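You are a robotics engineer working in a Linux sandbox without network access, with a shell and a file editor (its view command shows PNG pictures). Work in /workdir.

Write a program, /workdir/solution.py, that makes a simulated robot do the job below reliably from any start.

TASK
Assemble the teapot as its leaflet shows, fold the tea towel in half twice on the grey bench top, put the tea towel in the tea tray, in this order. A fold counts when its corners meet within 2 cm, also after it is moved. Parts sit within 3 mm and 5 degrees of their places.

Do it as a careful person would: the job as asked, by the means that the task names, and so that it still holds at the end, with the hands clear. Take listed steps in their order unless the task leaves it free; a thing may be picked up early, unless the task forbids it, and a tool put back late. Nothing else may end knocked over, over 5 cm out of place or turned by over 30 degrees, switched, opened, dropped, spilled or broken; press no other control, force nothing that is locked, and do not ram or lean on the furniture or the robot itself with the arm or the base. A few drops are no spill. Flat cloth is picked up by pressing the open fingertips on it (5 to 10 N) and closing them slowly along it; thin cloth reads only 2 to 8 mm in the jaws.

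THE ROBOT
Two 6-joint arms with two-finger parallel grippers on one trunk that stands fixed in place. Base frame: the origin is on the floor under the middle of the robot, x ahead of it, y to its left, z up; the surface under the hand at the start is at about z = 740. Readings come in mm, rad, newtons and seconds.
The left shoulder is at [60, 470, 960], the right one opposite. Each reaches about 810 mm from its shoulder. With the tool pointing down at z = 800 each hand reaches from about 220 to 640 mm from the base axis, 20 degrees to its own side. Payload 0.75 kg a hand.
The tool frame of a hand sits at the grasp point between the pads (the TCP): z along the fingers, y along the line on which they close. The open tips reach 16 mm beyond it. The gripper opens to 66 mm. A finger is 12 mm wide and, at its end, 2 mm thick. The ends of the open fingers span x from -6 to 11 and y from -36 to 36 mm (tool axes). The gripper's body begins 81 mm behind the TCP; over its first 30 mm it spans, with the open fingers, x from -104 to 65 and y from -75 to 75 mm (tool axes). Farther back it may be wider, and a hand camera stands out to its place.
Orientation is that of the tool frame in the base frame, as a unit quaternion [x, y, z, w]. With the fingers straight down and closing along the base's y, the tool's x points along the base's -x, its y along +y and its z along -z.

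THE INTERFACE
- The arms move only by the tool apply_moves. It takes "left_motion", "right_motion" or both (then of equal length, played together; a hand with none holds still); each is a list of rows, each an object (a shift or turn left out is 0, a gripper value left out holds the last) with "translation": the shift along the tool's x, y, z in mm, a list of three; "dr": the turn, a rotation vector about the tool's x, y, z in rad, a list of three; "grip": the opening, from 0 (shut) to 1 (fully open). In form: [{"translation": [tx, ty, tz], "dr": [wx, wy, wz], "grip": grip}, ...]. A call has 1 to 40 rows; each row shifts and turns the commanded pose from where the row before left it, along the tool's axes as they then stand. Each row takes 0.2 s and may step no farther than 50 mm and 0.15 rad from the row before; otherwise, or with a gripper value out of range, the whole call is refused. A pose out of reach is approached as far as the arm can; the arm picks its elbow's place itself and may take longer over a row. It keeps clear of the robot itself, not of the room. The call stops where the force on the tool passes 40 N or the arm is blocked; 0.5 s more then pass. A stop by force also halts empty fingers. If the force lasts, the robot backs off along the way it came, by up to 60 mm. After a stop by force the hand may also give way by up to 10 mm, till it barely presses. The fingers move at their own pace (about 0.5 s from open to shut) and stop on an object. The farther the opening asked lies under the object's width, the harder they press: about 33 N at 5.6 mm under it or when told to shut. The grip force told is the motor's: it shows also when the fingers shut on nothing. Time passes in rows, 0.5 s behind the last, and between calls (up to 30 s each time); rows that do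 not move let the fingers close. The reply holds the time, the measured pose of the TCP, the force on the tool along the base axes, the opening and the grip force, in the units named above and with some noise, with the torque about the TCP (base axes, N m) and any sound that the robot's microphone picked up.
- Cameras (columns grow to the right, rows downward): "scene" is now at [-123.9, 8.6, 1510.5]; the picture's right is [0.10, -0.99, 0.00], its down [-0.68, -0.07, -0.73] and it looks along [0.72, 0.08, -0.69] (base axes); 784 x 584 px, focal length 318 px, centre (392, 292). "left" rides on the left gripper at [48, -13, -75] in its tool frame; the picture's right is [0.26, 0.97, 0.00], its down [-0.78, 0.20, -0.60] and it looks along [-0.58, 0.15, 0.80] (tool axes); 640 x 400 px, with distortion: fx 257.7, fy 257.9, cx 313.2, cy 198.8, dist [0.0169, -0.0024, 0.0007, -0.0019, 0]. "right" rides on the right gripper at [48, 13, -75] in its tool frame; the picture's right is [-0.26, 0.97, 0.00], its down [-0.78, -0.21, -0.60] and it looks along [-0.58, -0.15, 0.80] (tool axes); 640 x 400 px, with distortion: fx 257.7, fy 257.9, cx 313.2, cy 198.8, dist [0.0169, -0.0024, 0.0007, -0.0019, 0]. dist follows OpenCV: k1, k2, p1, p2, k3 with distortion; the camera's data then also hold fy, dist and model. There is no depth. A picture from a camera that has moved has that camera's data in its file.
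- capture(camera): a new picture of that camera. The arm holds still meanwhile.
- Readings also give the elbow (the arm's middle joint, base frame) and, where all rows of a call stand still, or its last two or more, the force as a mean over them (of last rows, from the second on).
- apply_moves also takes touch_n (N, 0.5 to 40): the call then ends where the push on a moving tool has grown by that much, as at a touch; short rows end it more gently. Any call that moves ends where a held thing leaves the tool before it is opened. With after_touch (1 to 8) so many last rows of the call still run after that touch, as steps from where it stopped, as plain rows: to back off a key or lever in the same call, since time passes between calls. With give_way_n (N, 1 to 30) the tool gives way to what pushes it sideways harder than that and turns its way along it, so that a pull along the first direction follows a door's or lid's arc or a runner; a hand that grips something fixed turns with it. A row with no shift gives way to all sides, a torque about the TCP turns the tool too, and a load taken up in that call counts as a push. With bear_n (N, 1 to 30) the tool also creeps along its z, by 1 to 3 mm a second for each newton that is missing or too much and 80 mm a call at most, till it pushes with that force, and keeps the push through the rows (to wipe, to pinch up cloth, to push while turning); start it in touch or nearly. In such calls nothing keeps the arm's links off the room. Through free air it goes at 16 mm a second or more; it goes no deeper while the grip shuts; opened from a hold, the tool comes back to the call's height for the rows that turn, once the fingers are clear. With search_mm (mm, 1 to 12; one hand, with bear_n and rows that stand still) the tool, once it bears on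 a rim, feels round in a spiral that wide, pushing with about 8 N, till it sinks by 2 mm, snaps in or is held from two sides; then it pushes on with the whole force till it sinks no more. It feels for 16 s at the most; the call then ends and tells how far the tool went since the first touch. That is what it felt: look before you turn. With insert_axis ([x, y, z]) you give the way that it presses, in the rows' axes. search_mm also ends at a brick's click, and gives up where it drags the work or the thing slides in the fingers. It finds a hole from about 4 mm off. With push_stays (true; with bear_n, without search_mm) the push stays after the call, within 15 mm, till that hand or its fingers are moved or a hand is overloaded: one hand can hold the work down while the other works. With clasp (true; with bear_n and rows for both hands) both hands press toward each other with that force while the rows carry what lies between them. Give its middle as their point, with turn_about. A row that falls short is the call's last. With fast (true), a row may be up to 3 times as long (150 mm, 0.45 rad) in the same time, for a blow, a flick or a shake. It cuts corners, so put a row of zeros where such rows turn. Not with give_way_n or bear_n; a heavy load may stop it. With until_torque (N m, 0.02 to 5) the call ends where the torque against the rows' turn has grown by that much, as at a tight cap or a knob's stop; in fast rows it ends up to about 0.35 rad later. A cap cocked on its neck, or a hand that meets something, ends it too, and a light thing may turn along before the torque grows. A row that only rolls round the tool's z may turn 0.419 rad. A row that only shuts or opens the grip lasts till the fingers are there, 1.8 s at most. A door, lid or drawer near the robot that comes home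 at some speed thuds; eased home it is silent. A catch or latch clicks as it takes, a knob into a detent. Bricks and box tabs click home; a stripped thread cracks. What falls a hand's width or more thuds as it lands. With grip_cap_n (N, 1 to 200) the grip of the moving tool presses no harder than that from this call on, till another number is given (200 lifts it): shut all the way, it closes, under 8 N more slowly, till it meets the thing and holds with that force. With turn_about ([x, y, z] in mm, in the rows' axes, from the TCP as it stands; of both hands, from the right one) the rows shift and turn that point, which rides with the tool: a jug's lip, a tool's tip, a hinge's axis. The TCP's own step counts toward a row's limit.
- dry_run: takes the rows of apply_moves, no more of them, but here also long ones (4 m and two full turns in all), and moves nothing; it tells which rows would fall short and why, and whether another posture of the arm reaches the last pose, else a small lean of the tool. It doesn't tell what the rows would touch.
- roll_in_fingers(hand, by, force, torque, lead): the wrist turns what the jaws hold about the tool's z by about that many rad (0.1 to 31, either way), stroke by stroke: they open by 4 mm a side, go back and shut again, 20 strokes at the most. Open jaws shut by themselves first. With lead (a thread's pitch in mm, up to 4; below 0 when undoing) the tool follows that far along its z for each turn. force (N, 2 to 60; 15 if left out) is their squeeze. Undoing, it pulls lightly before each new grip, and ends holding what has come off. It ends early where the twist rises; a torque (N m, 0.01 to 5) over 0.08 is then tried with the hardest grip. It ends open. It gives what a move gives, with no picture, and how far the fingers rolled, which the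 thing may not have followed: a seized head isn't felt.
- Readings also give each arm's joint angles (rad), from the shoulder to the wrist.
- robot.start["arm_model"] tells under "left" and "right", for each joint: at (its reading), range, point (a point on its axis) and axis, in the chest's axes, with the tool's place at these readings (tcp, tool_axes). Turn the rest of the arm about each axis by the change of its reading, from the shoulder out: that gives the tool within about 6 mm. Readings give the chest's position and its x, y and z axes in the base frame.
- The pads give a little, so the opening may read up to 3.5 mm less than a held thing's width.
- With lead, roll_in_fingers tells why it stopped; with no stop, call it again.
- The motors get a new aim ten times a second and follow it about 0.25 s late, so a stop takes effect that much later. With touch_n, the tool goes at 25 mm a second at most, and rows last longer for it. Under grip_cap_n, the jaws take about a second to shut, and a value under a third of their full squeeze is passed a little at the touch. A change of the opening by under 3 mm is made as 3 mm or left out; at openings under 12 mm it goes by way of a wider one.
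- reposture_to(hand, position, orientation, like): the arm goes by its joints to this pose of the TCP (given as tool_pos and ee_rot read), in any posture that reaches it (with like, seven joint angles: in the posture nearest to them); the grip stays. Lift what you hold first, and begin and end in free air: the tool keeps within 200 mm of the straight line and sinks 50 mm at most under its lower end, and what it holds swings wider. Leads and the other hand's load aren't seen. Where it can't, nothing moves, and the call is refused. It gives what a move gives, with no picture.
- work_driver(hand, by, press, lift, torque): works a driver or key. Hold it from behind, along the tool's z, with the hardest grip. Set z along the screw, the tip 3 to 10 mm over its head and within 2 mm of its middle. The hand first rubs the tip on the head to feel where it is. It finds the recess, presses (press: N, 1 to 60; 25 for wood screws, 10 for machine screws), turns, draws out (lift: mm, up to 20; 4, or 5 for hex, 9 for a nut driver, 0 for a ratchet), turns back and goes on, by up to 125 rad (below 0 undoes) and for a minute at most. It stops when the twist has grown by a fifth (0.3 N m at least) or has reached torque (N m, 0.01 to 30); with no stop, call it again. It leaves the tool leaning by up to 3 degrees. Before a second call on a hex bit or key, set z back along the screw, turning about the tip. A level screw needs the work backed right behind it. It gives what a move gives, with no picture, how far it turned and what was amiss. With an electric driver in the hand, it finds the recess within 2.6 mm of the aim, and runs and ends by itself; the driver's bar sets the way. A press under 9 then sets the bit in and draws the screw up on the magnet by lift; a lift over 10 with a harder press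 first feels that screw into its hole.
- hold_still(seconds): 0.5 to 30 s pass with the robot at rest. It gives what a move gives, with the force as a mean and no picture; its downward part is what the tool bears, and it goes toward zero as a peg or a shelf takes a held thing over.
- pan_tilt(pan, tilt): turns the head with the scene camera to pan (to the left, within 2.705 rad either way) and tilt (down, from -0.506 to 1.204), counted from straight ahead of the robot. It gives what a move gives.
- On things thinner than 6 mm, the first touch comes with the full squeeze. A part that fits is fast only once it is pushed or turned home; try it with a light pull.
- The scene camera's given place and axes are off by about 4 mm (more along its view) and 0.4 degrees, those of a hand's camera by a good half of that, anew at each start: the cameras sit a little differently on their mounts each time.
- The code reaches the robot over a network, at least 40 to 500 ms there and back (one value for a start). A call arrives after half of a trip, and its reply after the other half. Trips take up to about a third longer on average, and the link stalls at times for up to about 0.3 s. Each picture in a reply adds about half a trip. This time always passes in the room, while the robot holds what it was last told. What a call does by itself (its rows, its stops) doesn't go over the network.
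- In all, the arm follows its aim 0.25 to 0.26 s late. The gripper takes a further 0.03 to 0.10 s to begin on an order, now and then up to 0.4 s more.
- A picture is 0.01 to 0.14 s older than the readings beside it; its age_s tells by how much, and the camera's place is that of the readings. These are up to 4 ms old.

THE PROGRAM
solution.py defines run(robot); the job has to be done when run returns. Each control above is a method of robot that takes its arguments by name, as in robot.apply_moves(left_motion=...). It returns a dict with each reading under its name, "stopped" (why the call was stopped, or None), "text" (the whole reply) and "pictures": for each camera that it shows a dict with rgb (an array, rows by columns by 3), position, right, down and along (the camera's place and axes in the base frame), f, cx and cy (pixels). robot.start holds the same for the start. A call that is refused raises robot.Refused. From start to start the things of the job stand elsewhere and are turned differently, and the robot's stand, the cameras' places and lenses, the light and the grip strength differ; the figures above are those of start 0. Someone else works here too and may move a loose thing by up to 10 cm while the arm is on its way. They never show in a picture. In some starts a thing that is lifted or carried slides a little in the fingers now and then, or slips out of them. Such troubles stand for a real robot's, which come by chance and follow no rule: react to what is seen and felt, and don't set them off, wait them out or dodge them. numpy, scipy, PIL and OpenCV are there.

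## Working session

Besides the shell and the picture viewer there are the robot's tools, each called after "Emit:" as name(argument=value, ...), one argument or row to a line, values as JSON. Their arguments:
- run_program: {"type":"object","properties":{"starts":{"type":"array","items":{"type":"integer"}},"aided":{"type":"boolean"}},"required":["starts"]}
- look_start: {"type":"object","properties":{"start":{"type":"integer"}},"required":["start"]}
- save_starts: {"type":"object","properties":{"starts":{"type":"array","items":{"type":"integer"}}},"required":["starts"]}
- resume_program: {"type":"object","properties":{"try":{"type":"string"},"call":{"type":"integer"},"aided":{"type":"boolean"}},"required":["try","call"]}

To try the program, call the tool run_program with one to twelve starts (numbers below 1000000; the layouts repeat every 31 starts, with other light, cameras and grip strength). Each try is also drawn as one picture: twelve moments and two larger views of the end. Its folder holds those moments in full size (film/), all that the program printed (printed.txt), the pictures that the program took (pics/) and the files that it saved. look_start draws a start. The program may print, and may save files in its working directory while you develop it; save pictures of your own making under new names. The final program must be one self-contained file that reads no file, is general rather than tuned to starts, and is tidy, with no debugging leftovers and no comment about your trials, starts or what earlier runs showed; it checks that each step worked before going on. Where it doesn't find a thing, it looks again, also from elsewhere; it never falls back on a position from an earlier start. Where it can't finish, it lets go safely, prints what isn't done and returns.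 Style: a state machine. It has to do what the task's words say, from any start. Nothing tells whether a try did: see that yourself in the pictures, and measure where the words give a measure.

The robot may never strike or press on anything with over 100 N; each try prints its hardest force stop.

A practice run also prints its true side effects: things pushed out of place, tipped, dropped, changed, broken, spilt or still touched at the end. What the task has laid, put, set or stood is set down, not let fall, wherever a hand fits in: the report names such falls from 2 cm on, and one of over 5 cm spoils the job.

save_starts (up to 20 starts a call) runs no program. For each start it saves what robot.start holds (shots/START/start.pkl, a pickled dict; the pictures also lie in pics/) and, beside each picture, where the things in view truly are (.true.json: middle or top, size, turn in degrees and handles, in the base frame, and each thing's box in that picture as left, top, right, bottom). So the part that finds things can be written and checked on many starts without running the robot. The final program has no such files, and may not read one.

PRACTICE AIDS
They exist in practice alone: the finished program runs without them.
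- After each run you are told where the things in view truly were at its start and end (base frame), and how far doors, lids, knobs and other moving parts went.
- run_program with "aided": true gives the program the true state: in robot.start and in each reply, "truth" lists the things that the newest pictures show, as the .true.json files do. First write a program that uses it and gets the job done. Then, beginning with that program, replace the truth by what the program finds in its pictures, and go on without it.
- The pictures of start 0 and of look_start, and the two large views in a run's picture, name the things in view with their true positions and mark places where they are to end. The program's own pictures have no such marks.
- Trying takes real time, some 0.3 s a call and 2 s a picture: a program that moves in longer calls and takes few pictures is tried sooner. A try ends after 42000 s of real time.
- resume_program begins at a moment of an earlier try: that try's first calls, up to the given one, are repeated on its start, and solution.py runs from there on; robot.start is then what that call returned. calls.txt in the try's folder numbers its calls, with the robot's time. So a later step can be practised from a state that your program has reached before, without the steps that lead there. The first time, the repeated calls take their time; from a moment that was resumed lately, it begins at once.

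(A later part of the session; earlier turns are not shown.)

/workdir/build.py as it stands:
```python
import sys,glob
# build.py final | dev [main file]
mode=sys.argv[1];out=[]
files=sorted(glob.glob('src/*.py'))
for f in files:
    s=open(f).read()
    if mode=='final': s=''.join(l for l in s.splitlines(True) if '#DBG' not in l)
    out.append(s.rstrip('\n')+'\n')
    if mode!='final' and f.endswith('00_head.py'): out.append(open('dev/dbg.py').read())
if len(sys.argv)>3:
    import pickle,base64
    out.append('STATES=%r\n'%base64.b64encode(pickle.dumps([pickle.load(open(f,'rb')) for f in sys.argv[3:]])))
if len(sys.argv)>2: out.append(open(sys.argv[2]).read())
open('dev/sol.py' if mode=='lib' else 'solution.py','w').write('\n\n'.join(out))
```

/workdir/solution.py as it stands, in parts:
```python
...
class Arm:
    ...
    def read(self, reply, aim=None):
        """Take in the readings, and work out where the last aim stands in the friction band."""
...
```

```bash
cd /workdir && head -70 runs/144_start1113/log.txt | cut -c1-260; cat src/90_job.py
```

```text
[0 686] STATE look_for_parts
[2 687] towel [400.  96. 742.] 88.15 0.52
[2 687] tray [ 331.  -229.5  754. ] 99.60 0.73
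[2 687] leaflet [762.7 186.3 872.5] 98.60 1.77
[2 687] around teapot 0.66 [443.6 389.4 785. ] 0.00 76.44 TRUE [444.0, 389.0, 831.0] z [785.0, 877.0] tilt 0 yaw -180.0
[2 687] around lid 0.70 [ 701.3 -272.2  740. ] 0.00 -48.61 TRUE [699.0, -269.0, 756.0] z [740.0, 772.0] tilt 0 yaw 53.0
[2 687] around strainer 0.32 [ 640.2 -251.3  740. ] 0.00 -34.06 TRUE [542.0, 464.0, 767.0] z [735.0, 800.0] tilt 85 yaw 116.0
[2 687] stray 0.00 [ 200. -600.  740.]
[8 704] likeliest [5, 7, 5, 5, 5, 6, 6, 6, 6, 6, 7, 8, 8, 8, 9, 9, 10, 12, 7, 7, 6, 6, 6, 6, 6, 7, 6, 6, 6, 6, 6, 7, 6, 6, 6, 6, 6, 6, 5, 5, 5, 4, 4, 5, 5, 7, 12, 13, 7, 5, 7, 9, 8, 8, 8, 6, 6, 5, 6, 6]
[8 704] likeliest [5, 7, 7, 7, 8, 10, 10, 8, 6, 8, 5, 4, 5, 5, 9, 10, 11, 10, 13, 15, 12, 11, 8, 8, 8, 10, 9, 10, 9, 8, 8, 7, 6, 5, 6, 6, 6, 6, 12, 14, 13, 15, 15, 18, 14, 23, 30, 29, 23, 17, 16, 18, 16, 14, 8, 12, 10, 8, 7, 4]
[13 737] likeliest [5, 6, 6, 7, 7, 6, 6, 7, 7, 7, 7, 7, 9, 10, 8, 10, 8, 11, 11, 10, 9, 7, 6, 6, 7, 7, 7, 8, 7, 9, 7, 9, 8, 8, 8, 8, 6, 6, 6, 7, 6, 5, 5, 8, 7, 8, 10, 16, 7, 8, 8, 7, 7, 7, 7, 6, 6, 6, 6, 5]
[13 737] likeliest [9, 8, 7, 8, 8, 8, 7, 6, 6, 8, 7, 5, 5, 6, 7, 8, 8, 9, 12, 13, 12, 11, 8, 8, 8, 7, 8, 10, 11, 12, 10, 10, 9, 9, 7, 5, 4, 4, 6, 8, 9, 9, 8, 8, 16, 18, 25, 31, 15, 16, 13, 15, 12, 9, 8, 6, 6, 7, 8, 7]
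[13 737] hidden strainer [(np.float64(0.25), array([780.4, 795.4, 740. ]), np.float64(0.25)), (np.float64(0.29), array([411.4, 264.3, 740. ]), np.float64(0.29)), (np.float64(0.35), array([534.1, 495.7, 764.2]), np.float64(1.79)), (np.float64(0.56), array([536.
[13 737] STATE go_to_part
[13 737] plan strainer left [350.   38.9 741. ] [(110, -37), (3, -40)]
[16 766] likeliest [4, 4, 4, 4, 5, 4, 4, 4, 5, 4, 5, 4, 4, 5, 3, 5, 6, 7, 7, 5, 4, 3, 2, 4, 5, 3, 3, 3, 3, 3, 3, 3, 4, 4, 3, 4, 5, 4, 6, 7, 6, 6, 5, 2, 6, 7, 7, 13, 14, 8, 6, 4, 4, 3, 3, 5, 3, 4, 4, 3, 3]
[16 766] seen strainer 0.37 [536.  495.3 764.2] 85.27 -78.05 TRUE [542.0, 464.0, 767.0] z [735.0, 800.0] tilt 85 yaw 116.0
[16 766] FAILED the strainer is not where it was 
[16 766] STATE look_for_parts
[19 783] towel [400.  96. 742.] 88.15 0.54
[19 783] tray [ 331.  -229.5  754. ] 99.05 0.72
[19 783] leaflet [762.7 186.3 872.5] 98.60 1.77
[19 783] around teapot 0.66 [443.5 389.4 785. ] 0.00 73.24 TRUE [444.0, 389.0, 831.0] z [785.0, 877.0] tilt 0 yaw -180.0
[19 783] around lid 0.70 [ 701.2 -272.2  740. ] 0.00 -38.57 TRUE [699.0, -269.0, 756.0] z [740.0, 772.0] tilt 0 yaw 53.0
[19 783] around strainer 0.32 [ 640.2 -251.4  740. ] 0.00 -34.05 TRUE [542.0, 464.0, 767.0] z [735.0, 800.0] tilt 85 yaw 116.0
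[19 783] stray 0.00 [ 200. -600.  740.]
[25 800] likeliest [7, 8, 7, 6, 6, 6, 6, 6, 5, 6, 7, 9, 9, 11, 7, 6, 7, 5, 5, 6, 5, 7, 5, 5, 5, 5, 5, 6, 6, 5, 4, 5, 5, 5, 5, 5, 5, 5, 5, 5, 6, 7, 11, 11, 9, 6, 5, 5, 5, 5, 5, 6, 6, 6, 6, 7, 6, 8, 8, 9]
[25 800] likeliest [7, 6, 8, 7, 8, 11, 8, 6, 7, 8, 7, 5, 5, 6, 8, 8, 9, 9, 12, 12, 9, 9, 8, 7, 9, 9, 9, 10, 14, 13, 11, 10, 10, 8, 7, 7, 6, 5, 6, 7, 7, 6, 10, 11, 10, 9, 25, 28, 19, 16, 12, 13, 12, 10, 6, 5, 6, 10, 12, 9]
[30 832] likeliest [16, 13, 10, 9, 7, 6, 5, 6, 6, 5, 6, 6, 7, 6, 6, 7, 7, 7, 9, 7, 6, 7, 6, 7, 6, 6, 6, 6, 6, 7, 6, 5, 5, 5, 4, 4, 4, 4, 4, 5, 5, 5, 5, 5, 6, 5, 5, 7, 5, 5, 5, 6, 6, 5, 6, 5, 6, 6, 8, 9]
[30 832] likeliest [8, 8, 7, 7, 7, 9, 8, 6, 6, 8, 7, 5, 5, 7, 8, 8, 9, 10, 14, 14, 12, 10, 8, 7, 7, 6, 9, 9, 12, 13, 9, 10, 10, 10, 8, 7, 6, 4, 6, 7, 9, 6, 9, 8, 9, 18, 31, 33, 18, 16, 14, 13, 12, 9, 5, 6, 7, 8, 8, 9]
[30 832] hidden strainer [(np.float64(0.26), array([321.8, 795.5, 740. ]), np.float64(0.26)), (np.float64(0.27), array([402.9, 270.8, 740. ]), np.float64(0.27)), (np.float64(0.38), array([583.4, 445.8, 764.3]), np.float64(0.38)), (np.float64(0.5), array([535.8
[30 832] STATE go_to_part
[30 832] plan strainer left [350.  40. 741.] [(107, -19), (-57, -20)]
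[33 858] likeliest [5, 5, 4, 4, 3, 3, 4, 4, 5, 5, 10, 7, 6, 9, 7, 4, 5, 11, 9, 8, 9, 9, 6, 5, 4, 4, 5, 4, 4, 5, 5, 5, 7, 5, 3, 5, 5, 6, 5, 6, 7, 8, 7, 6, 6, 8, 7, 16, 16, 9, 6, 5, 4, 4, 4, 3, 3, 3, 4, 3, 6]
[33 858] seen strainer 0.37 [535.4 496.4 764.2] 85.26 -78.09 TRUE [542.0, 464.0, 767.0] z [735.0, 800.0] tilt 85 yaw 116.0
[33 858] STATE pick_part
[36 871]       settle 0 1.50 [-0.2  0.3 -0.4] [ 1.4  3.2 -3.4 -1.3  4.5  1.9] [ 0.4  0.8  1.   1.  -1.   0.1] [ 1.  1.  1.  1. -1.  1.]
[37 873]       settle 0 1.20 [-0.8  0.3  0.3] [ 0.6  3.3 -5.9  1.3 11.  -4.6] [-1.   0.8  1.  -1.  -1.   1. ] [-1.   1.   1.  -0.3 -1.   1. ]
[40 879] likeliest [19, 5, 5, 2, 3, 7, 4, 4, 2, 3, 9, 3, 3, 2, 2, 7, 3, 3, 2, 3]
[40 879] hold strainer 56.20 0.49 [532.9 497.2 831. ] 85.20 [-1.1  0.8  0.2] TRUE [540.0, 465.0, 833.0] z [796.0, 870.0] tilt 85 yaw 171.0
[40 879] STATE hand_over
[42 887] likeliest [11, 4, 7, 6, 4, 16, 3, 5, 3, 4, 9, 5, 4, 4, 3, 10, 4, 4, 4, 4]
[42 887] hold strainer 56.20 0.50 [352.8  38.9 785.2] 85.29 [-0.5 -0.2  2.2] TRUE [334.0, 66.0, 788.0] z [744.0, 832.0] tilt 82 yaw 22.0
[47 897] STATE go_to_part
[47 897] FAILED no hand can stand the strainer up 
[47 897] STATE look_for_parts
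[50 904] towel [404.5  93.  742. ] 88.15 0.53
[50 904] tray [ 331.  -229.5  754. ] 99.05 0.75
[50 904] leaflet [762.8 185.8 872.5] 98.15 1.66
[50 904] around teapot 0.65 [444.1 388.9 785. ] 0.00 47.09 TRUE [444.0, 389.0, 831.0] z [785.0, 877.0] tilt 0 yaw -180.0
[50 904] around lid 0.72 [ 701.6 -273.4  740. ] 0.00 3.46 TRUE [699.0, -269.0, 756.0] z [740.0, 772.0] tilt 0 yaw 53.0
[50 904] around strainer 0.35 [ 640.3 -251.1  740. ] 0.00 -40.94 TRUE [332.0, 67.0, 768.0] z [725.0, 810.0] tilt 85 yaw 29.0
[50 904] stray 0.76 [340.   67.5 740. ]
[50 904] likeliest [7, 6, 6, 5, 7, 8, 7, 7, 20, 16, 8, 10, 7, 7, 9, 7, 8, 6, 5, 9, 22, 21, 12, 10]
[50 904] fallen 0.46 [314.3  95.4 765.3] 85.31 -60.00 TRUE [332.0, 67.0, 768.0] z [725.0, 810.0] tilt 85 yaw 29.0
[50 904] STATE go_to_part
[50 904] plan strainer right [320.  10. 741.] [(120, 45), (-28, -40)]
[54 924] likeliest [3, 3, 1, 1, 2, 2, 2, 2, 2, 6, 7, 6, 5, 6, 6, 5, 8, 6, 7, 7, 8, 15, 49, 19, 11, 6, 6, 6, 6, 5, 7, 7, 4, 4, 7, 4, 6, 2, 6, 4, 5, 5, 4, 4, 4, 3, 2, 1, 2, 1, 5, 6, 4, 8, 8, 2, 2, 2, 2, 4, 4]
[54 924] seen strainer 0.73 [352.   39.5 765.1] 85.33 125.95 TRUE [332.0, 67.0, 768.0] z [725.0, 810.0] tilt 85 yaw 29.0
[54 924] STATE go_to_part
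[54 924] plan strainer left [350.  40. 741.] [(-54, 25), (33, -45)]
[58 947] likeliest [5, 2, 2, 2, 3, 3, 4, 2, 2, 2, 2, 2, 2, 2, 4, 4, 6, 7, 9, 11, 14, 21, 45, 18, 14, 11, 9, 8, 8, 5, 4, 4, 3, 2, 2, 2, 3, 3, 3, 7, 3, 2, 2, 5, 8, 5, 7, 8, 7, 14, 14, 8, 6, 9, 10, 8, 6, 9, 6, 5, 3]
[58 947] seen strainer 0.70 [352.6  39.9 765.3] 85.23 125.93 TRUE [332.0, 67.0, 768.0] z [725.0, 810.0] tilt 85 yaw 29.0
[58 947] STATE pick_part
[61 960]       settle 0 1.50 [ 2.  -0.2  0.5] [  2.1   1.3  -4.6  11.8   2.6 -10.4] [-1.   0.9  1.  -1.  -1.   1. ] [-1.  1.  1.  1. -1. -1.]
[62 961]       settle 1 1.50 [ 0.4 -1.3  0.6] [-0.1  1.  -4.4 -7.1  1.7 10.2] [-0.9 -1.   1.   1.  -1.  -1. ] [-1. -1.  1. -1. -1.  1.]
[63 963]       settle 2 1.50 [-0.7 -0.8 -0.2] [ -0.4   0.9  -0.6 -14.2  -1.1  13.5] [-0.5 -1.   1.   1.  -0.6 -1. ] [-0.7 -1.   1.   1.  -1.  -1. ]
[64 965]       settle 0 1.20 [-1.2  0.4  0.6] [-1.1 -3.2  2.3 -7.8  3.2  6. ] [ 0.8  1.   0.6  1.  -1.  -1. ] [ 0.3  1.   1.   1.  -1.  -1. ]
[65 967]       settle 1 1.20 [ 0.7  1.2 -0.4] [ -0.4   0.5  -0.2  30.3   4.2 -36.3] [ 1.  1. -1. -1. -1.  1.] [ 1.  1. -1.  1. -1. -1.]
[66 968]       settle 2 1.20 [ 1.3 -0.5  0.5] [ -0.3   0.1  -0.3  25.6  -5.1 -21.2] [ 1.   0.  -0.6 -1.   1.   1. ] [ 1.   0.1 -0.6 -1.  -1.   1. ]
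# ---------------------------------------------------------------- the job

class Job:
    """The state machine. Each state does one step, checks it and returns the next state."""

    STEPS = "assemble the teapot", "fold the tea towel", "fold it again", "put it in the tea tray"
    TRIES = 8           # so many failures without progress end the job
    PATIENCE = 60       # and so do so many states

    def __init__(self, robot):
        self.worker = worker = Worker(robot)
        self.assembly = Assembly(worker)
        self.first_fold, self.second_fold, self.tow = FirstFold(worker), SecondFold(worker), Tow(worker)
        self.towel = self.goal = None
        self.to_do = list(self.STEPS)
        self.failures = self.slides = self.idle = 0
        self.on_failure = self.survey

    def run(self):
        state = self.survey
        while state:
            dbg("STATE", state.__name__); dbg_job(self, state)  #DBG
            self.idle += 1
            if self.idle > self.PATIENCE:
                state = self.give_up
            try:
                state = state()
            except Exception as failure:    # A refused call or a fit that breaks down is a failed step too.
                print(f"{state.__name__}: {failure}")
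                dbg("FAILED", failure, "" if isinstance(failure, StepFailed) else __import__("traceback").format_exc())  #DBG
                state = None if state == self.give_up else self.again(self.on_failure)
        print("Not done: " + "; ".join(self.to_do) if self.to_do else "All done.")

    def again(self, state):
        """The state for another try, as long as tries are left."""
        self.failures += 1
        return state if self.failures < self.TRIES else self.give_up

    def note_progress(self):
        self.failures = self.slides = self.idle = 0

    def reached(self, steps_left):
        """Note that the job has got this far."""
        if steps_left < len(self.to_do):
            del self.to_do[:len(self.to_do) - steps_left]
            self.note_progress()

    def overview(self):
        return self.worker.overview(max(self.failures - 1, 0))

    def seated(self):
        return self.assembly.check_seat(strict=self.failures < 3)

    def survey(self):
        self.worker.survey(self.failures % 3)
        self.note_progress()
        self.on_failure = self.look_for_parts
        return self.look_for_parts

    def look_for_parts(self):
        assembly = self.assembly
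        if assembly.holding():
            assembly.put_back()
        elif assembly.over_seat():
            assembly.release(assembly.seat)
            return self.check_part
        assembly.hold = None
        assembly.look_around(self.overview())
        return self.go_to_part

    def go_to_part(self):
        self.assembly.plan()
        if not self.assembly.approach():
            return self.again(self.go_to_part)
        return self.next_part if self.seated() else self.pick_part

    def pick_part(self):
        self.assembly.pick()
        return self.seat_part if self.assembly.goal is None else self.hand_over

    def hand_over(self):
        self.assembly.set_down()
        return self.go_to_part

    def seat_part(self):
        for radius in (1.5, 3.0):
            self.assembly.carry()
            if self.assembly.insert(radius):
                return self.check_part
        raise StepFailed(f"the {self.assembly.part.name} does not go into its seat")

    def check_part(self):
        self.assembly.find_part(14)
        return self.next_part if self.seated() else self.again(self.go_to_part)

    def next_part(self):
        self.note_progress()
        if len(self.assembly.built) < len(PARTS):
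            return self.go_to_part
        self.reached(3)
        self.on_failure = self.let_go_of_towel
        return self.look_at_towel

    def look_at_towel(self):
        """See what shape the towel is in and where it lies, and choose the step that follows from that."""
        scene = self.overview()
        dbg_snap(self.worker, "scene", "see")  #DBG
        with suppress(StepFailed):
            self.assembly.find_stack(scene)
        self.towel = towel = find_towel(scene, self.worker.bench, self.towel.angle if self.towel else -np.pi / 2)
        if towel.size == FLAT:
            self.goal, near, step = self.first_fold.free_place(towel), 8, self.fold_once
        elif towel.size == STRIP:
            self.reached(2)
            self.goal, near, step = self.second_fold.place(), 18, self.take_end
        elif towel.middle[2] < TRAY_FLOOR:
            self.reached(1)
            self.goal, near, step = self.tow.place(), 25, self.put_in_tray
        elif not self.tow.is_home(towel):
            self.goal, near, step = self.tow.berth, 0, self.give_up
        else:
            self.reached(0)
            return self.check_result
        return step if towel.is_near(self.goal, near, near / 2 * DEG) or self.slides >= 4 else self.slide_towel

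    def slide_towel(self):
        self.slides += 1
        self.towel = self.tow.slide(self.towel, self.goal)
        return self.look_at_towel

    def fold_once(self):
        self.towel = self.first_fold.run(self.towel)
        return self.look_at_towel

    def take_end(self):
        self.second_fold.take(self.towel)
        return self.fold_again

    def fold_again(self):
        self.towel = self.second_fold.lay()
        return self.look_at_towel

    def put_in_tray(self):
        self.towel = self.tow.run(self.towel)
        return self.look_at_towel

    def check_result(self):
        """See that the folds have come through the move, and that the teapot still stands complete."""
        flaws = ["fold the tea towel so that its corners meet"] if self.towel.splay > 20 else []
        self.to_do, self.on_failure = [self.STEPS[0], *flaws], self.check_result
        self.assembly.check_complete(self.overview())
        self.to_do = flaws

    def let_go_of_towel(self):
        self.slides = 0
        self.tow.let_go()
        return self.look_at_towel

    def give_up(self):
        if self.assembly.holding():
            self.assembly.put_back()
        if self.towel:
            self.tow.let_go()
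        self.worker.park(*self.worker.arms)


def run(robot):
    return dbg_run(robot)  #DBG
    Job(robot).run()
```

```bash
cd /workdir && cat src/75_assembly.py
```

```text
# ---------------------------------------------------------------- assembling the teapot

class Assembly:
    """Puts the teapot together on its base, part by part."""

    def __init__(self, worker):
        self.worker, self.bench = worker, worker.bench
        self.built = [BASE]
        self.part = DISH            # the part in hand, or about to be taken
        self.arm = None             # the arm that handles it
        self.axes = None            # the tool's axes for taking it and for putting it down
        self.seen = None            # the last sighting of it from close by
        self.hold = None            # its foot and axes in the tool frame
        self.goal = None            # where it is to stand, unless that is its seat

    @property
    def builder(self):
        return self.worker.nearer_arm(self.bench.feet[BASE])

    @property
    def seat(self):
        fit = FITS[self.part]
        # The play in the seat is used to keep the stack over the middle of the base.
        socket, base = self.bench.feet[fit.socket if fit.socket in self.built else BASE], self.bench.feet[BASE]
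        off = at_height(socket - base, 0)
        return at_height(socket - off * min(1.1 / (length(off) + 1e-6), 1), base[2] + fit.seat)

    @property
    def landmark(self):
        """The part by which the stack is best recognised."""
        return [part for part in self.built if part.radius > 40][-1]

    def sighting(self, view, part, reach, screens=None):
        poses = self.bench.poses
        return Sighting(view, part, poses[part], {**poses, **(screens or {})}).search(reach)

    def shift_stack(self, foot):
        shift = at_height(foot - self.bench.feet[self.landmark], 0)
        self.bench.feet.update({part: self.bench.feet[part] + shift for part in self.built})

    def look_for(self, scene, part):
        """The part as the scene camera shows it: near its last place, or else anywhere on the bench."""
        seen = self.sighting(scene, part, 3).refine()
        if seen.merit < GOOD_MATCH:
            seen = self.bench.scan(scene, part, self.bench.feet[part][2] if part in self.built else BENCH)
        dbg("around", part.name, seen.merit, seen.foot, seen.tilt / DEG, bearing(seen.axes[:, 2]) / DEG, dbg_true(part))  #DBG
        if seen.merit < GOOD_MATCH:
            raise StepFailed(f"the {part.name} is not to be seen")
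        return seen

    def find_stack(self, scene):
        foot = self.look_for(scene, self.landmark).foot
        if length(foot - self.bench.feet[self.landmark]) > 7:
            self.shift_stack(foot)
        self.bench.handle = handle_bearing(scene, self.bench.feet[TEAPOT])

    def note_found(self, seen):
        if seen.tilt > FALLEN / 2:
            self.bench.note(seen.part, seen.foot, seen.axes)
        elif seen.part is self.part and length(seen.foot - self.seat) < 20:
            self.bench.note(seen.part, self.seat, UPRIGHT)
        else:
            seen = Sighting(seen.view, seen.part, (self.bench.on_top(seen.foot), UPRIGHT)).search(3).refine()
            self.bench.note(seen.part, seen.foot, seen.axes)

    def find_fallen(self, scene):
        """Find the strainer, the one part that is tall enough to tip over and roll away."""
        spot = self.bench.find_stray(scene, self.worker.first_scene, STRAINER)
        seen = likeliest(scene, STRAINER, [(pose, 1) for pose in fallen_poses(spot, 24)], 5, 40, self.bench.poses)
        dbg("fallen", seen.merit, seen.foot, seen.tilt / DEG, bearing(seen.axes[:, 2]) / DEG, dbg_true(STRAINER))  #DBG
        if seen.merit < FAIR_MATCH:
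            raise StepFailed("the strainer is not to be seen")
        self.note_found(seen)

    def find_hidden(self, part):
        """Look with the hands' cameras where the part was, and where the teapot hides the bench from the head."""
        worker, feet, found = self.worker, self.bench.feet, []

        def support(seen):
            """The summed merit of the sightings that agree with this one; none where the part cannot be."""
            if seen.distance > 560 or any(length((seen.middle - foot)[:2]) < part.radius + other.radius - 8
                                          for other, foot in feet.items() if other is not part):
                return 0.0
            return sum(other.merit for other in found
                       if max(length(other.foot - seen.foot), length(other.middle - seen.middle)) < 15)

        worker.grip(worker.arms, MAX_OPENING)
        for spot in (feet[part], feet[TEAPOT] + 130 * direction(bearing(feet[TEAPOT]))):
            arm, spot = worker.nearer_arm(spot), at_height(spot, BENCH)
            views = [View(picture, arm, joints) for picture, joints in worker.survey_pictures(arm, [spot], 35 * DEG)]
            found += [self.bench.scan(view, part) for view in views]
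            found += [self.bench.scan_fallen(view, spot) for view in views if part is STRAINER]
        dbg("hidden", part.name, [(round(s.merit, 2), s.foot, round(support(s), 2)) for s in found], dbg_true(part))  #DBG
        if not any(support(seen) > 0.5 for seen in found):
            raise StepFailed(f"the {part.name} is not to be seen")
        self.note_found(max(found, key=lambda seen: (support(seen), seen.merit)))

    def find_loose(self, scene, part):
        """Find a part that stands in sight, has fallen over or is hidden."""
        with suppress(StepFailed):
            return self.note_found(self.look_for(scene, part))
        if part is STRAINER:
            with suppress(StepFailed):
                return self.find_fallen(scene)
        return self.find_hidden(part)

    def look_around(self, scene):
        """Find the stack and the loose parts anew, beginning with what may hide the others."""
        if TEAPOT not in self.built:
            self.find_loose(scene, TEAPOT)
        self.find_stack(scene)
        for part in (RING, DISH, TEALIGHT, LID, STRAINER):
            if part not in self.built:
                self.find_loose(scene, part)

    def check_complete(self, scene):
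        self.find_stack(scene)
        if length(self.look_for(scene, LID).foot - self.bench.feet[LID]) > 12:
            raise StepFailed("the lid is not on the teapot")

    def holds(self, arm, start, end, onto):
        """The cost and the tool axes at both ends for taking the part from one place to another."""
        part, bench = self.part, self.bench
        around, beside = bench.obstacles(part, *(onto if start[2] > BENCH + 4 else [])), bench.obstacles(part, *onto)
        best = np.inf, None, None
        for lean in LEANS:
            if 2 * lean / DEG > best[0]:
                break
            across = bench.handle + np.array([90, -90]) * DEG if part is TEAPOT else None
            cost, pick = best_hold(arm, part, start, lean, around, across)
            if pick is not None:
                # With handle and spout in line with the robot, the teapot leaves most room beside it.
                favourite = -arm.sign * 90 * DEG if part is TEAPOT else None
                more, place = best_hold(arm, part, end, lean, beside, favourite=favourite)
                if cost + more < best[0]:
                    best = cost + more, pick, place
        return best

    def hemmed_in(self, part):
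        """Whether the teapot, once it stands on the warmer, would leave the hand little room at this part."""
        foot, base = self.bench.feet[part], self.bench.feet[BASE]
        teapot = [base + FITS[TEAPOT].seat * UP + surface(TEAPOT, handle) for handle in (0, np.pi)]
        obstacles = np.concatenate([self.bench.obstacles(part, TEAPOT), *teapot])
        return length(foot - base) < 220 and all(best_hold(self.builder, part, foot, lean, obstacles)[0] > 35
                                                 for lean in LEANS)

    def handy_spots(self):
        """Free spots for the part, those that suit the builder first."""
        spots = [spot for spot in self.bench.open_spots(80, self.part)
                 if abs(spot[1]) < 250 and length(spot - self.bench.feet[BASE]) > 230]
        return sorted(spots, key=lambda spot: abs(length((spot - self.builder.shoulder)[:2]) - 520) + 0.1 * spot[0])

    def plan(self):
        """Choose the part, the arm and the hold: straight to the seat, or else to a spot that suits the builder."""
        due = PARTS[len(self.built)]
        self.part = next(filter(self.hemmed_in, (STRAINER, LID)), due) if due is TEAPOT else due
        if self.part in self.bench.fallen:
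            return self.plan_righting()
        self.arm, self.goal, foot, cost = self.builder, None, self.bench.feet[self.part], np.inf
        if self.part is due:
            cost, *self.axes = self.holds(self.arm, foot, self.seat, self.built)
            if cost < 100 or length(foot - self.seat) < 20 and cost < np.inf:
                return
        giver = self.worker.nearer_arm(foot)
        for spot in self.handy_spots():
            first, *axes = self.holds(giver, foot, spot, [])
            if first < cost and self.holds(self.builder, spot, self.seat, self.built)[0] < min(cost, 120):
                self.arm, self.goal, self.axes = giver, spot, axes
                return
        if cost == np.inf:
            raise StepFailed(f"no hand can take the {self.part.name} to its place")

    def plan_righting(self):
        """Choose a hold on the fallen strainer that leans toward its foot, so that a turn of the wrist stands it up.

        Where there is none, the strainer is first laid down on a better spot.
        """
        pose, obstacles, holds = self.bench.poses[STRAINER], self.bench.obstacles(STRAINER), []
        for arm, way, lean, roll in product(self.worker.arms, (1, -1), np.arange(-45, 61, 5) * DEG,
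                                            np.arange(-40, 41, 20) * DEG):
            pick = rot(roll * pose[1][:, 2]) @ tool_axes(bearing(-way * pose[1][:, 2]), way * lean)
            cost = hold_cost(arm, STRAINER, collar_grasp(pose, pick), obstacles) + 100 * (lean < 0)
            if cost < np.inf:
                holds.append((cost + (abs(lean - FALLEN / 2) + abs(roll)) / DEG, arm, pick, way, lean))
        holds.sort(key=lambda hold: hold[0])
        for (_, arm, pick, way, lean), spot in product(holds, self.handy_spots()[:25]):
            turn = np.clip(lean + 45 * DEG, 60 * DEG, FALLEN) if lean >= 0 else 0
            for aside in (0, 30, -30, 60, -60, 90, -90) if turn or way > 0 else (135, -135, 105, -105, 75, -75):
                place = tool_axes(bearing(spot - arm.shoulder) + aside * DEG, way * (lean - turn))
                landing = on_edge(spot, place @ pick.T @ pose[1])
                if hold_cost(arm, STRAINER, collar_grasp(landing, place), obstacles) < 20:
                    self.arm, self.goal, self.axes = arm, spot, [pick, place]
                    return
        raise StepFailed("no hand can stand the strainer up")

    def unseated_poses(self):
        """The ways in which the part may rest on the rim of its seat: level, or with one side sunk in."""
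        depth = min(FITS[self.part].depth, 9)
        angle = depth / (2 * self.part.section[1, 0])
        return [(self.seat + depth * UP, UPRIGHT),
                *((self.seat + depth / 2 * UP, rot(angle * direction(k * 45 * DEG))) for k in range(8))]

    def wedged_poses(self):
        """The ways in which the strainer may stick aslant in the teapot's mouth."""
        return [(self.seat + 46 * UP - 4 * direction(angle), rot(20 * DEG * direction(angle + 90 * DEG)))
                for angle in np.arange(0, 360, 15) * DEG]

    def find_part(self, reach):
        """The part as the hand's camera sees it, where it should be."""
        (foot, axes), view = self.bench.poses[self.part], self.worker.hand_view(self.arm)
        middle, guesses = foot + self.part.height / 2 * axes[:, 2], [((foot, UPRIGHT), 1)]
        on_stack = length((foot - self.seat)[:2]) < 20
        if self.part in self.bench.fallen:
            spot = self.bench.on_top(middle)
            guesses = [(pose, 1) for pose in ((spot, UPRIGHT), *fallen_poses(spot, 60))]
        elif on_stack:
            guesses = [((self.seat, UPRIGHT), 1)] + [(pose, 0.9) for pose in self.unseated_poses()]
        seen = likeliest(view, self.part, guesses, reach, 25, self.bench.poses)
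        if on_stack and self.part is STRAINER and seen.merit < 0.5:
            guesses = [(pose, 1) for pose in self.wedged_poses()]
            wedged = likeliest(view, STRAINER, guesses, reach, 25, self.bench.poses).refine(5, 5 * DEG)
            seen = max(seen, wedged, key=lambda each: each.merit)
        dbg("seen", self.part.name, seen.merit, seen.foot, seen.tilt / DEG, bearing(seen.axes[:, 2]) / DEG, dbg_true(self.part))  #DBG
        if seen.merit < (FAIR_MATCH if length(seen.middle - middle) < 8 else GOOD_MATCH):
            raise StepFailed(f"the {self.part.name} is not where it was")
        self.bench.note(self.part, seen.foot, seen.axes)
        self.seen = seen

    def holding(self):
        return self.hold is not None and self.arm.opening > max(FITS[self.part].width - 6, 1.0)

    def over_seat(self):
        """Whether the hand is where a part that left it would have dropped onto its seat."""
        if self.hold is None:
            return False
        point, axes = self.arm.pose
        return length((point + axes @ self.hold[0] - self.seat)[:2]) < 15

    def check_hold(self, slides=(2.5, 5, 8), swings=(-6, 6, -13, 13)):
        """See that the part is in the fingers, and how far it has slid or swung in them."""
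        if not self.holding():
            raise StepFailed(f"the {self.part.name} is not in the fingers")
        view = self.worker.hand_view(self.arm)
        seen, axes = as_held(view, self.part, self.hold, slides, swings), view.tool[1]
        dbg("hold", self.part.name, self.arm.opening, seen.merit, seen.foot, seen.tilt / DEG, (seen.foot - view.tool[0]) @ axes - self.hold[0], dbg_true(self.part))  #DBG
        if seen.merit > FAIR_MATCH:
            self.hold = (seen.foot - view.tool[0]) @ axes, axes.T @ seen.axes
        return seen

    def approach(self):
        """Look at the part from close by; returns whether it lies the way that the hold was planned for."""
        worker, arm, part = self.worker, self.arm, self.part
        dbg("plan", part.name, arm.side, self.goal, [(round(bearing(-a[:, 0]) / DEG), round(np.arcsin(-a[2, 0]) / DEG)) for a in self.axes])  #DBG
        worker.park(*(other for other in worker.arms if other is not arm))
        worker.grip([arm], MAX_OPENING, grip_cap_n=FITS[part].squeeze)
        pose = self.bench.poses[part]
        worker.travel(arm, vantage(self.grasp(pose)))
        self.find_part(30)
        return length(self.seen.axes[:, 2] - pose[1][:, 2]) < (8 if part in self.bench.fallen else 30) * DEG

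    def grasp(self, pose):
        """The hand's pose on the part in this pose. The fingertips stay above the rim of the seat."""
        fit, (foot, axes) = FITS[self.part], pose
        if self.part in self.bench.fallen:
            return collar_grasp(pose, self.axes[0])
        if length((foot - self.seat)[:2]) < 20:
            foot = at_height(foot, max(foot[2], self.seat[2] + fit.depth + 1.5 - fit.tips))
        return grasp_pose(self.arm, self.part, foot + fit.tips * (axes[:, 2] - UP), self.axes[0])

    def pick(self):
        worker, arm, seen, fit = self.worker, self.arm, self.seen, FITS[self.part]
        grasp = self.grasp((seen.foot, seen.axes))
        worker.grip([arm], fit.gap)
        clear = raised(grasp, self.part.height - fit.tips + 5)
        worker.move(arm, raised(clear, 18), raised(clear, 8), step=12)
        worker.settle(arm, clear, 1.5, 4)
        worker.settle(arm, grasp, 1.2, 4)
        worker.grip([arm], *np.linspace(fit.gap, fit.width, 4)[1:], 0, grip_cap_n=fit.squeeze)
        point, axes = arm.pose
        foot, axis = (seen.foot - point) @ axes, seen.axes[:, 2] @ axes
        squared = rot(np.cross(axis, unit(axis * [1, 0, 1])))   # The jaws centre the part and square it up.
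        self.hold = np.array([foot[0], -arm.sign * fit.aside, foot[2]]), squared @ axes.T @ seen.axes
        worker.shift(arm, (14 + fit.depth * (seen.foot[2] > BENCH + 4)) * UP, step=6)
        self.check_hold()

    def holding_at(self, foot):
        """The pose that has the held part upright on this point; the fallen strainer rocks upright by itself."""
        axes = self.axes[1]
        if self.part in self.bench.fallen:
            foot = on_edge(foot, axes @ self.hold[1])[0]
        else:
            axes = rot(np.cross(axes @ self.hold[1][:, 2], UP)) @ axes
        return foot - axes @ self.hold[0], axes

    def carry_to(self, pose):
        load = self.hold[0] + surface(self.part, self.bench.handle) @ self.hold[1].T
        self.worker.travel(self.arm, pose, self.part, load, step=20)

    def carry(self):
        """Take the part over its seat, and see on the way whether the stack still stands where it did."""
        arm, fit = self.arm, FITS[self.part]
        above = raised(self.holding_at(self.seat), fit.depth + 20)
        back, aside = unit(at_height(above[1][:, 0], 0)), above[1][:, 1]
        obstacles = self.bench.obstacles(self.part)
        shifts = [30 * back + 30 * UP, 150 * back, 110 * aside + 40 * UP, -110 * aside + 40 * UP, 200 * back + 80 * UP]
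        for shift in shifts[self.part is TEAPOT:]:
            pose = above[0] + shift, above[1]
            if arm.reaches(pose) and room(arm, pose, arm.opening, obstacles) > 15:
                self.carry_to(pose)
                held = self.check_hold()
                seen = self.sighting(held.view, self.landmark, 30, {self.part: (held.foot, held.axes)}).refine()
                dbg("stack?", seen.merit, seen.share, seen.foot - self.bench.feet[self.landmark])  #DBG
                if seen.merit > 0.35:
                    if length(seen.foot - self.bench.feet[self.landmark]) > 3.5 or fit.socket is BASE:
                        self.shift_stack(seen.foot)
                    self.carry_to(raised(self.holding_at(self.seat), fit.depth + 20))
                    return
        raise StepFailed(f"the {self.landmark.name} is not where it was")

    def release(self, foot):
        worker, arm, fit = self.worker, self.arm, FITS[self.part]
        with suppress(StepFailed):      # Fingers that open against the rim of the seat are already off the part.
            worker.grip([arm], fit.width + 4, min(fit.width + 14, MAX_OPENING))
        self.bench.note(self.part, foot, arm.pose[1] @ self.hold[1])
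        self.hold = None
        if self.part is TEAPOT:
            self.bench.handle += bearing(self.axes[1][:, 0]) - bearing(self.axes[0][:, 0])
        point, axes = arm.pose
        worker.shift(arm, 25 * UP, step=6)
        worker.grip([arm], MAX_OPENING)
        worker.move(arm, vantage((point + fit.aside * (0.5 * UP - arm.sign * axes[:, 1]), axes)))

    def set_down(self):
        """Stand the part on the spot from which it is to be taken anew."""
        self.carry_to(raised(self.holding_at(self.goal), 18))
        self.check_hold()
        with suppress(StepFailed):      # A stop this low means that the part already rests on something.
            self.worker.move(self.arm, self.holding_at(self.goal), step=4)
        self.release(self.goal)

    def put_back(self):
        """Stand the held part on the free spot that is nearest to where it came from."""
        bench, lean = self.bench, np.arcsin(-self.axes[1][2, 0])
        headings = [bearing(-self.axes[0][:, 0])] if self.part is TEAPOT else None
        spots = bench.open_spots(self.part.radius + 40, self.part)
        for spot in sorted(spots, key=lambda spot: length(spot - bench.feet[self.part])):
            axes = best_hold(self.arm, self.part, spot, lean, bench.obstacles(self.part), headings)[1]
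            if axes is not None:
                self.goal, self.axes[1] = spot, axes
                return self.set_down()
        raise StepFailed(f"there is no spot to put the {self.part.name} down")

    def enter(self, foot, height, radius):
        """Lower the part to a height over this point; if it rests on the rim, circle until it finds the mouth.

        Returns how much too high it has stayed.
        """
        worker, arm = self.worker, self.arm
        point, axes = inside = raised(self.holding_at(foot), height)
        worker.settle(arm, raised(inside, FITS[self.part].depth + 3 - height), 1.0, 5)
        worker.move(arm, inside, step=2)
        dbg("lowered", arm.pose[0] - point, height, arm.force)  #DBG
        if arm.pose[0][2] > point[2] + 2:
            worker.follow({arm: [(point + radius * min(4 - 4 * t, 1) * direction(6 * np.pi * t), axes)
                                 for t in np.linspace(0, 1, 22)]})
            dbg("circled", arm.pose[0] - point, arm.force)  #DBG
        return arm.pose[0][2] - point[2]

    def insert(self, radius):
        """Lower the part into its seat as far as the fingers may follow; returns whether it was let go there."""
        worker, arm, fit = self.worker, self.arm, FITS[self.part]
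        held = self.check_hold(swings=())   # The rim below could be taken for the foot of a part that has swung.
        home, cocked = self.holding_at(self.seat), False
        lowest = max(self.seat[2] + fit.depth + 0.5 - tips_of(home)[2] + 6 * abs(home[1][2, 0]), 0)
        if self.part is STRAINER:
            # The teapot's mouth has no lead-in, and where the foot catches on it the strainer swings in the fingers.
            teapot = self.sighting(held.view, TEAPOT, 8, {STRAINER: (held.foot, held.axes)}).refine()
            dbg("mouth", teapot.merit, teapot.foot - self.seat)  #DBG
            mouth = at_height(teapot.foot, self.seat[2]) if teapot.merit > GOOD_MATCH else self.seat
            excess = self.enter(mouth, fit.depth - 7, radius)
            cocked = self.check_hold((), np.outer((-1, 1), np.arange(3, 22, 3)).ravel()).tilt > 5 * DEG
            entered = excess < 2.5 and not cocked
            if entered:
                worker.settle(arm, raised(home, fit.depth - 18), 4, 4)
                worker.settle(arm, raised(home, lowest), 4, 5)
        else:
            entered = self.enter(self.seat, lowest, radius) < (2.5 if radius < 2 else 14 - lowest)
        if entered:
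            self.release(self.seat)
        else:
            worker.move(arm, raised(home, fit.depth + 20), step=4)
        if cocked:
            raise StepFailed("the strainer has swung in the fingers")
        return entered

    def check_seat(self, strict):
        """Whether the part was seen to sit level in its seat; if so, it counts as built.

        strict: the lid, under which the play of all the seats adds up, also has to be over the middle of the base.
        """
        part, seen = self.part, self.seen
        if seen.merit < GOOD_MATCH or length(seen.foot - self.seat) > 20:
            return False
        if self.landmark is BASE:
            base = self.sighting(seen.view, BASE, 8).refine()
            if base.merit > GOOD_MATCH:
                self.shift_stack(base.foot)
        dbg("SEATED", part.name, seen.merit, seen.foot - self.seat, seen.tilt / DEG, dbg_true(part), dbg_true(FITS[part].socket))  #DBG
        if seen.tilt > 2.5 * DEG or abs(seen.foot[2] - self.seat[2]) > 2 or length(seen.foot - self.seat) > 5:
            return False
        if strict and part is LID and length((seen.foot - self.bench.feet[BASE])[:2]) > 2:
            return False
        self.bench.feet[part] = at_height(seen.foot, self.seat[2])
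        self.built.append(part)
        return True
```

```bash
cd /workdir && python build.py final && python dev/lint.py; awk 'length>120' solution.py; grep -n -i "dbg\|truth" solution.py; wc solution.py; cp solution.py dev/final_145.py; rm -rf dev/src_145; cp -r src dev/src_145; python -c "import ast;ast.parse(open('solution.py').read());print('ok')"
```

```text
undefined set()
once []
attrs set()
  2303  14144 117422 solution.py
ok
```

Emit:
run_program(
  starts=[1120],
)

```text
start 1120: the program ran to its end; ended at 1042 s after 472 calls; force stops 0; side effects: none; picture: runs/145_start1120/film.png
truly, at the start (base frame, mm): teapot warmer base middle [432.0, 190.0, 746.0], turned -89.0 degrees; candle dish middle [567.0, -164.0, 746.0], turned 29.0 degrees; tealight middle [715.0, -225.0, 748.0], turned 146.0 degrees; warmer ring middle [574.0, 328.0, 762.0], turned -117.0 degrees; enamel teapot middle [272.0, 297.0, 786.0], turned -99.0 degrees; tea strainer middle [425.0, 456.0, 773.0], turned 54.0 degrees; teapot lid middle [606.0, -516.0, 756.0], turned 13.0 degrees; tea towel middle [353.0, -102.0, 741.0], its own corners [[182.0, -288.0, 741.0], [462.0, -322.0, 741.0], [516.0, 77.0, 741.0], [237.0, 110.0, 744.0]], 100% lying open; grey bench top top [550.0, -100.0, 740.0], turned -90.0 degrees; tray top [334.0, -459.0, 746.0], turned -93.0 degrees; notched panel middle [460.0, 925.0, 865.0], turned -90.0 degrees; notched panel middle [460.0, 975.0, 865.0], turned -90.0 degrees; tea tray middle [334.0, -459.0, 749.0], turned -93.0 degrees; bulb holder middle [260.0, 940.0, 752.0], turned -90.0 degrees; clear panel middle [460.0, 1025.0, 865.0], turned 0.0 degrees; panel stand middle [460.0, 1000.0, 765.0], turned -90.0 degrees
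truly, at the end (base frame, mm): teapot warmer base middle [431.0, 190.0, 746.0], turned -89.0 degrees; warmer ring middle [430.0, 190.0, 768.0], turned -138.0 degrees; enamel teapot middle [432.0, 190.0, 831.0], turned 179.0 degrees; tea strainer middle [431.0, 190.0, 855.0], turned 18.0 degrees; teapot lid middle [432.0, 190.0, 897.0], turned 108.0 degrees; tea towel middle [328.0, -454.0, 750.0], its own corners [[233.0, -377.0, 749.0], [239.0, -379.0, 747.0], [238.0, -387.0, 752.0], [235.0, -384.0, 750.0]], 27% lying open; grey bench top top [550.0, -100.0, 740.0], turned -90.0 degrees; tray top [334.0, -459.0, 746.0], turned -93.0 degrees; tea tray middle [334.0, -459.0, 749.0], turned -93.0 degrees; notched panel middle [460.0, 925.0, 865.0], turned -90.0 degrees; bulb holder middle [260.0, 940.0, 752.0], turned -90.0 degrees; notched panel middle [460.0, 975.0, 865.0], turned -90.0 degrees
seat_part: stopped in row 5 (left hand): the held thing left the tool; the commanded pose is now the measured one
All done.
```

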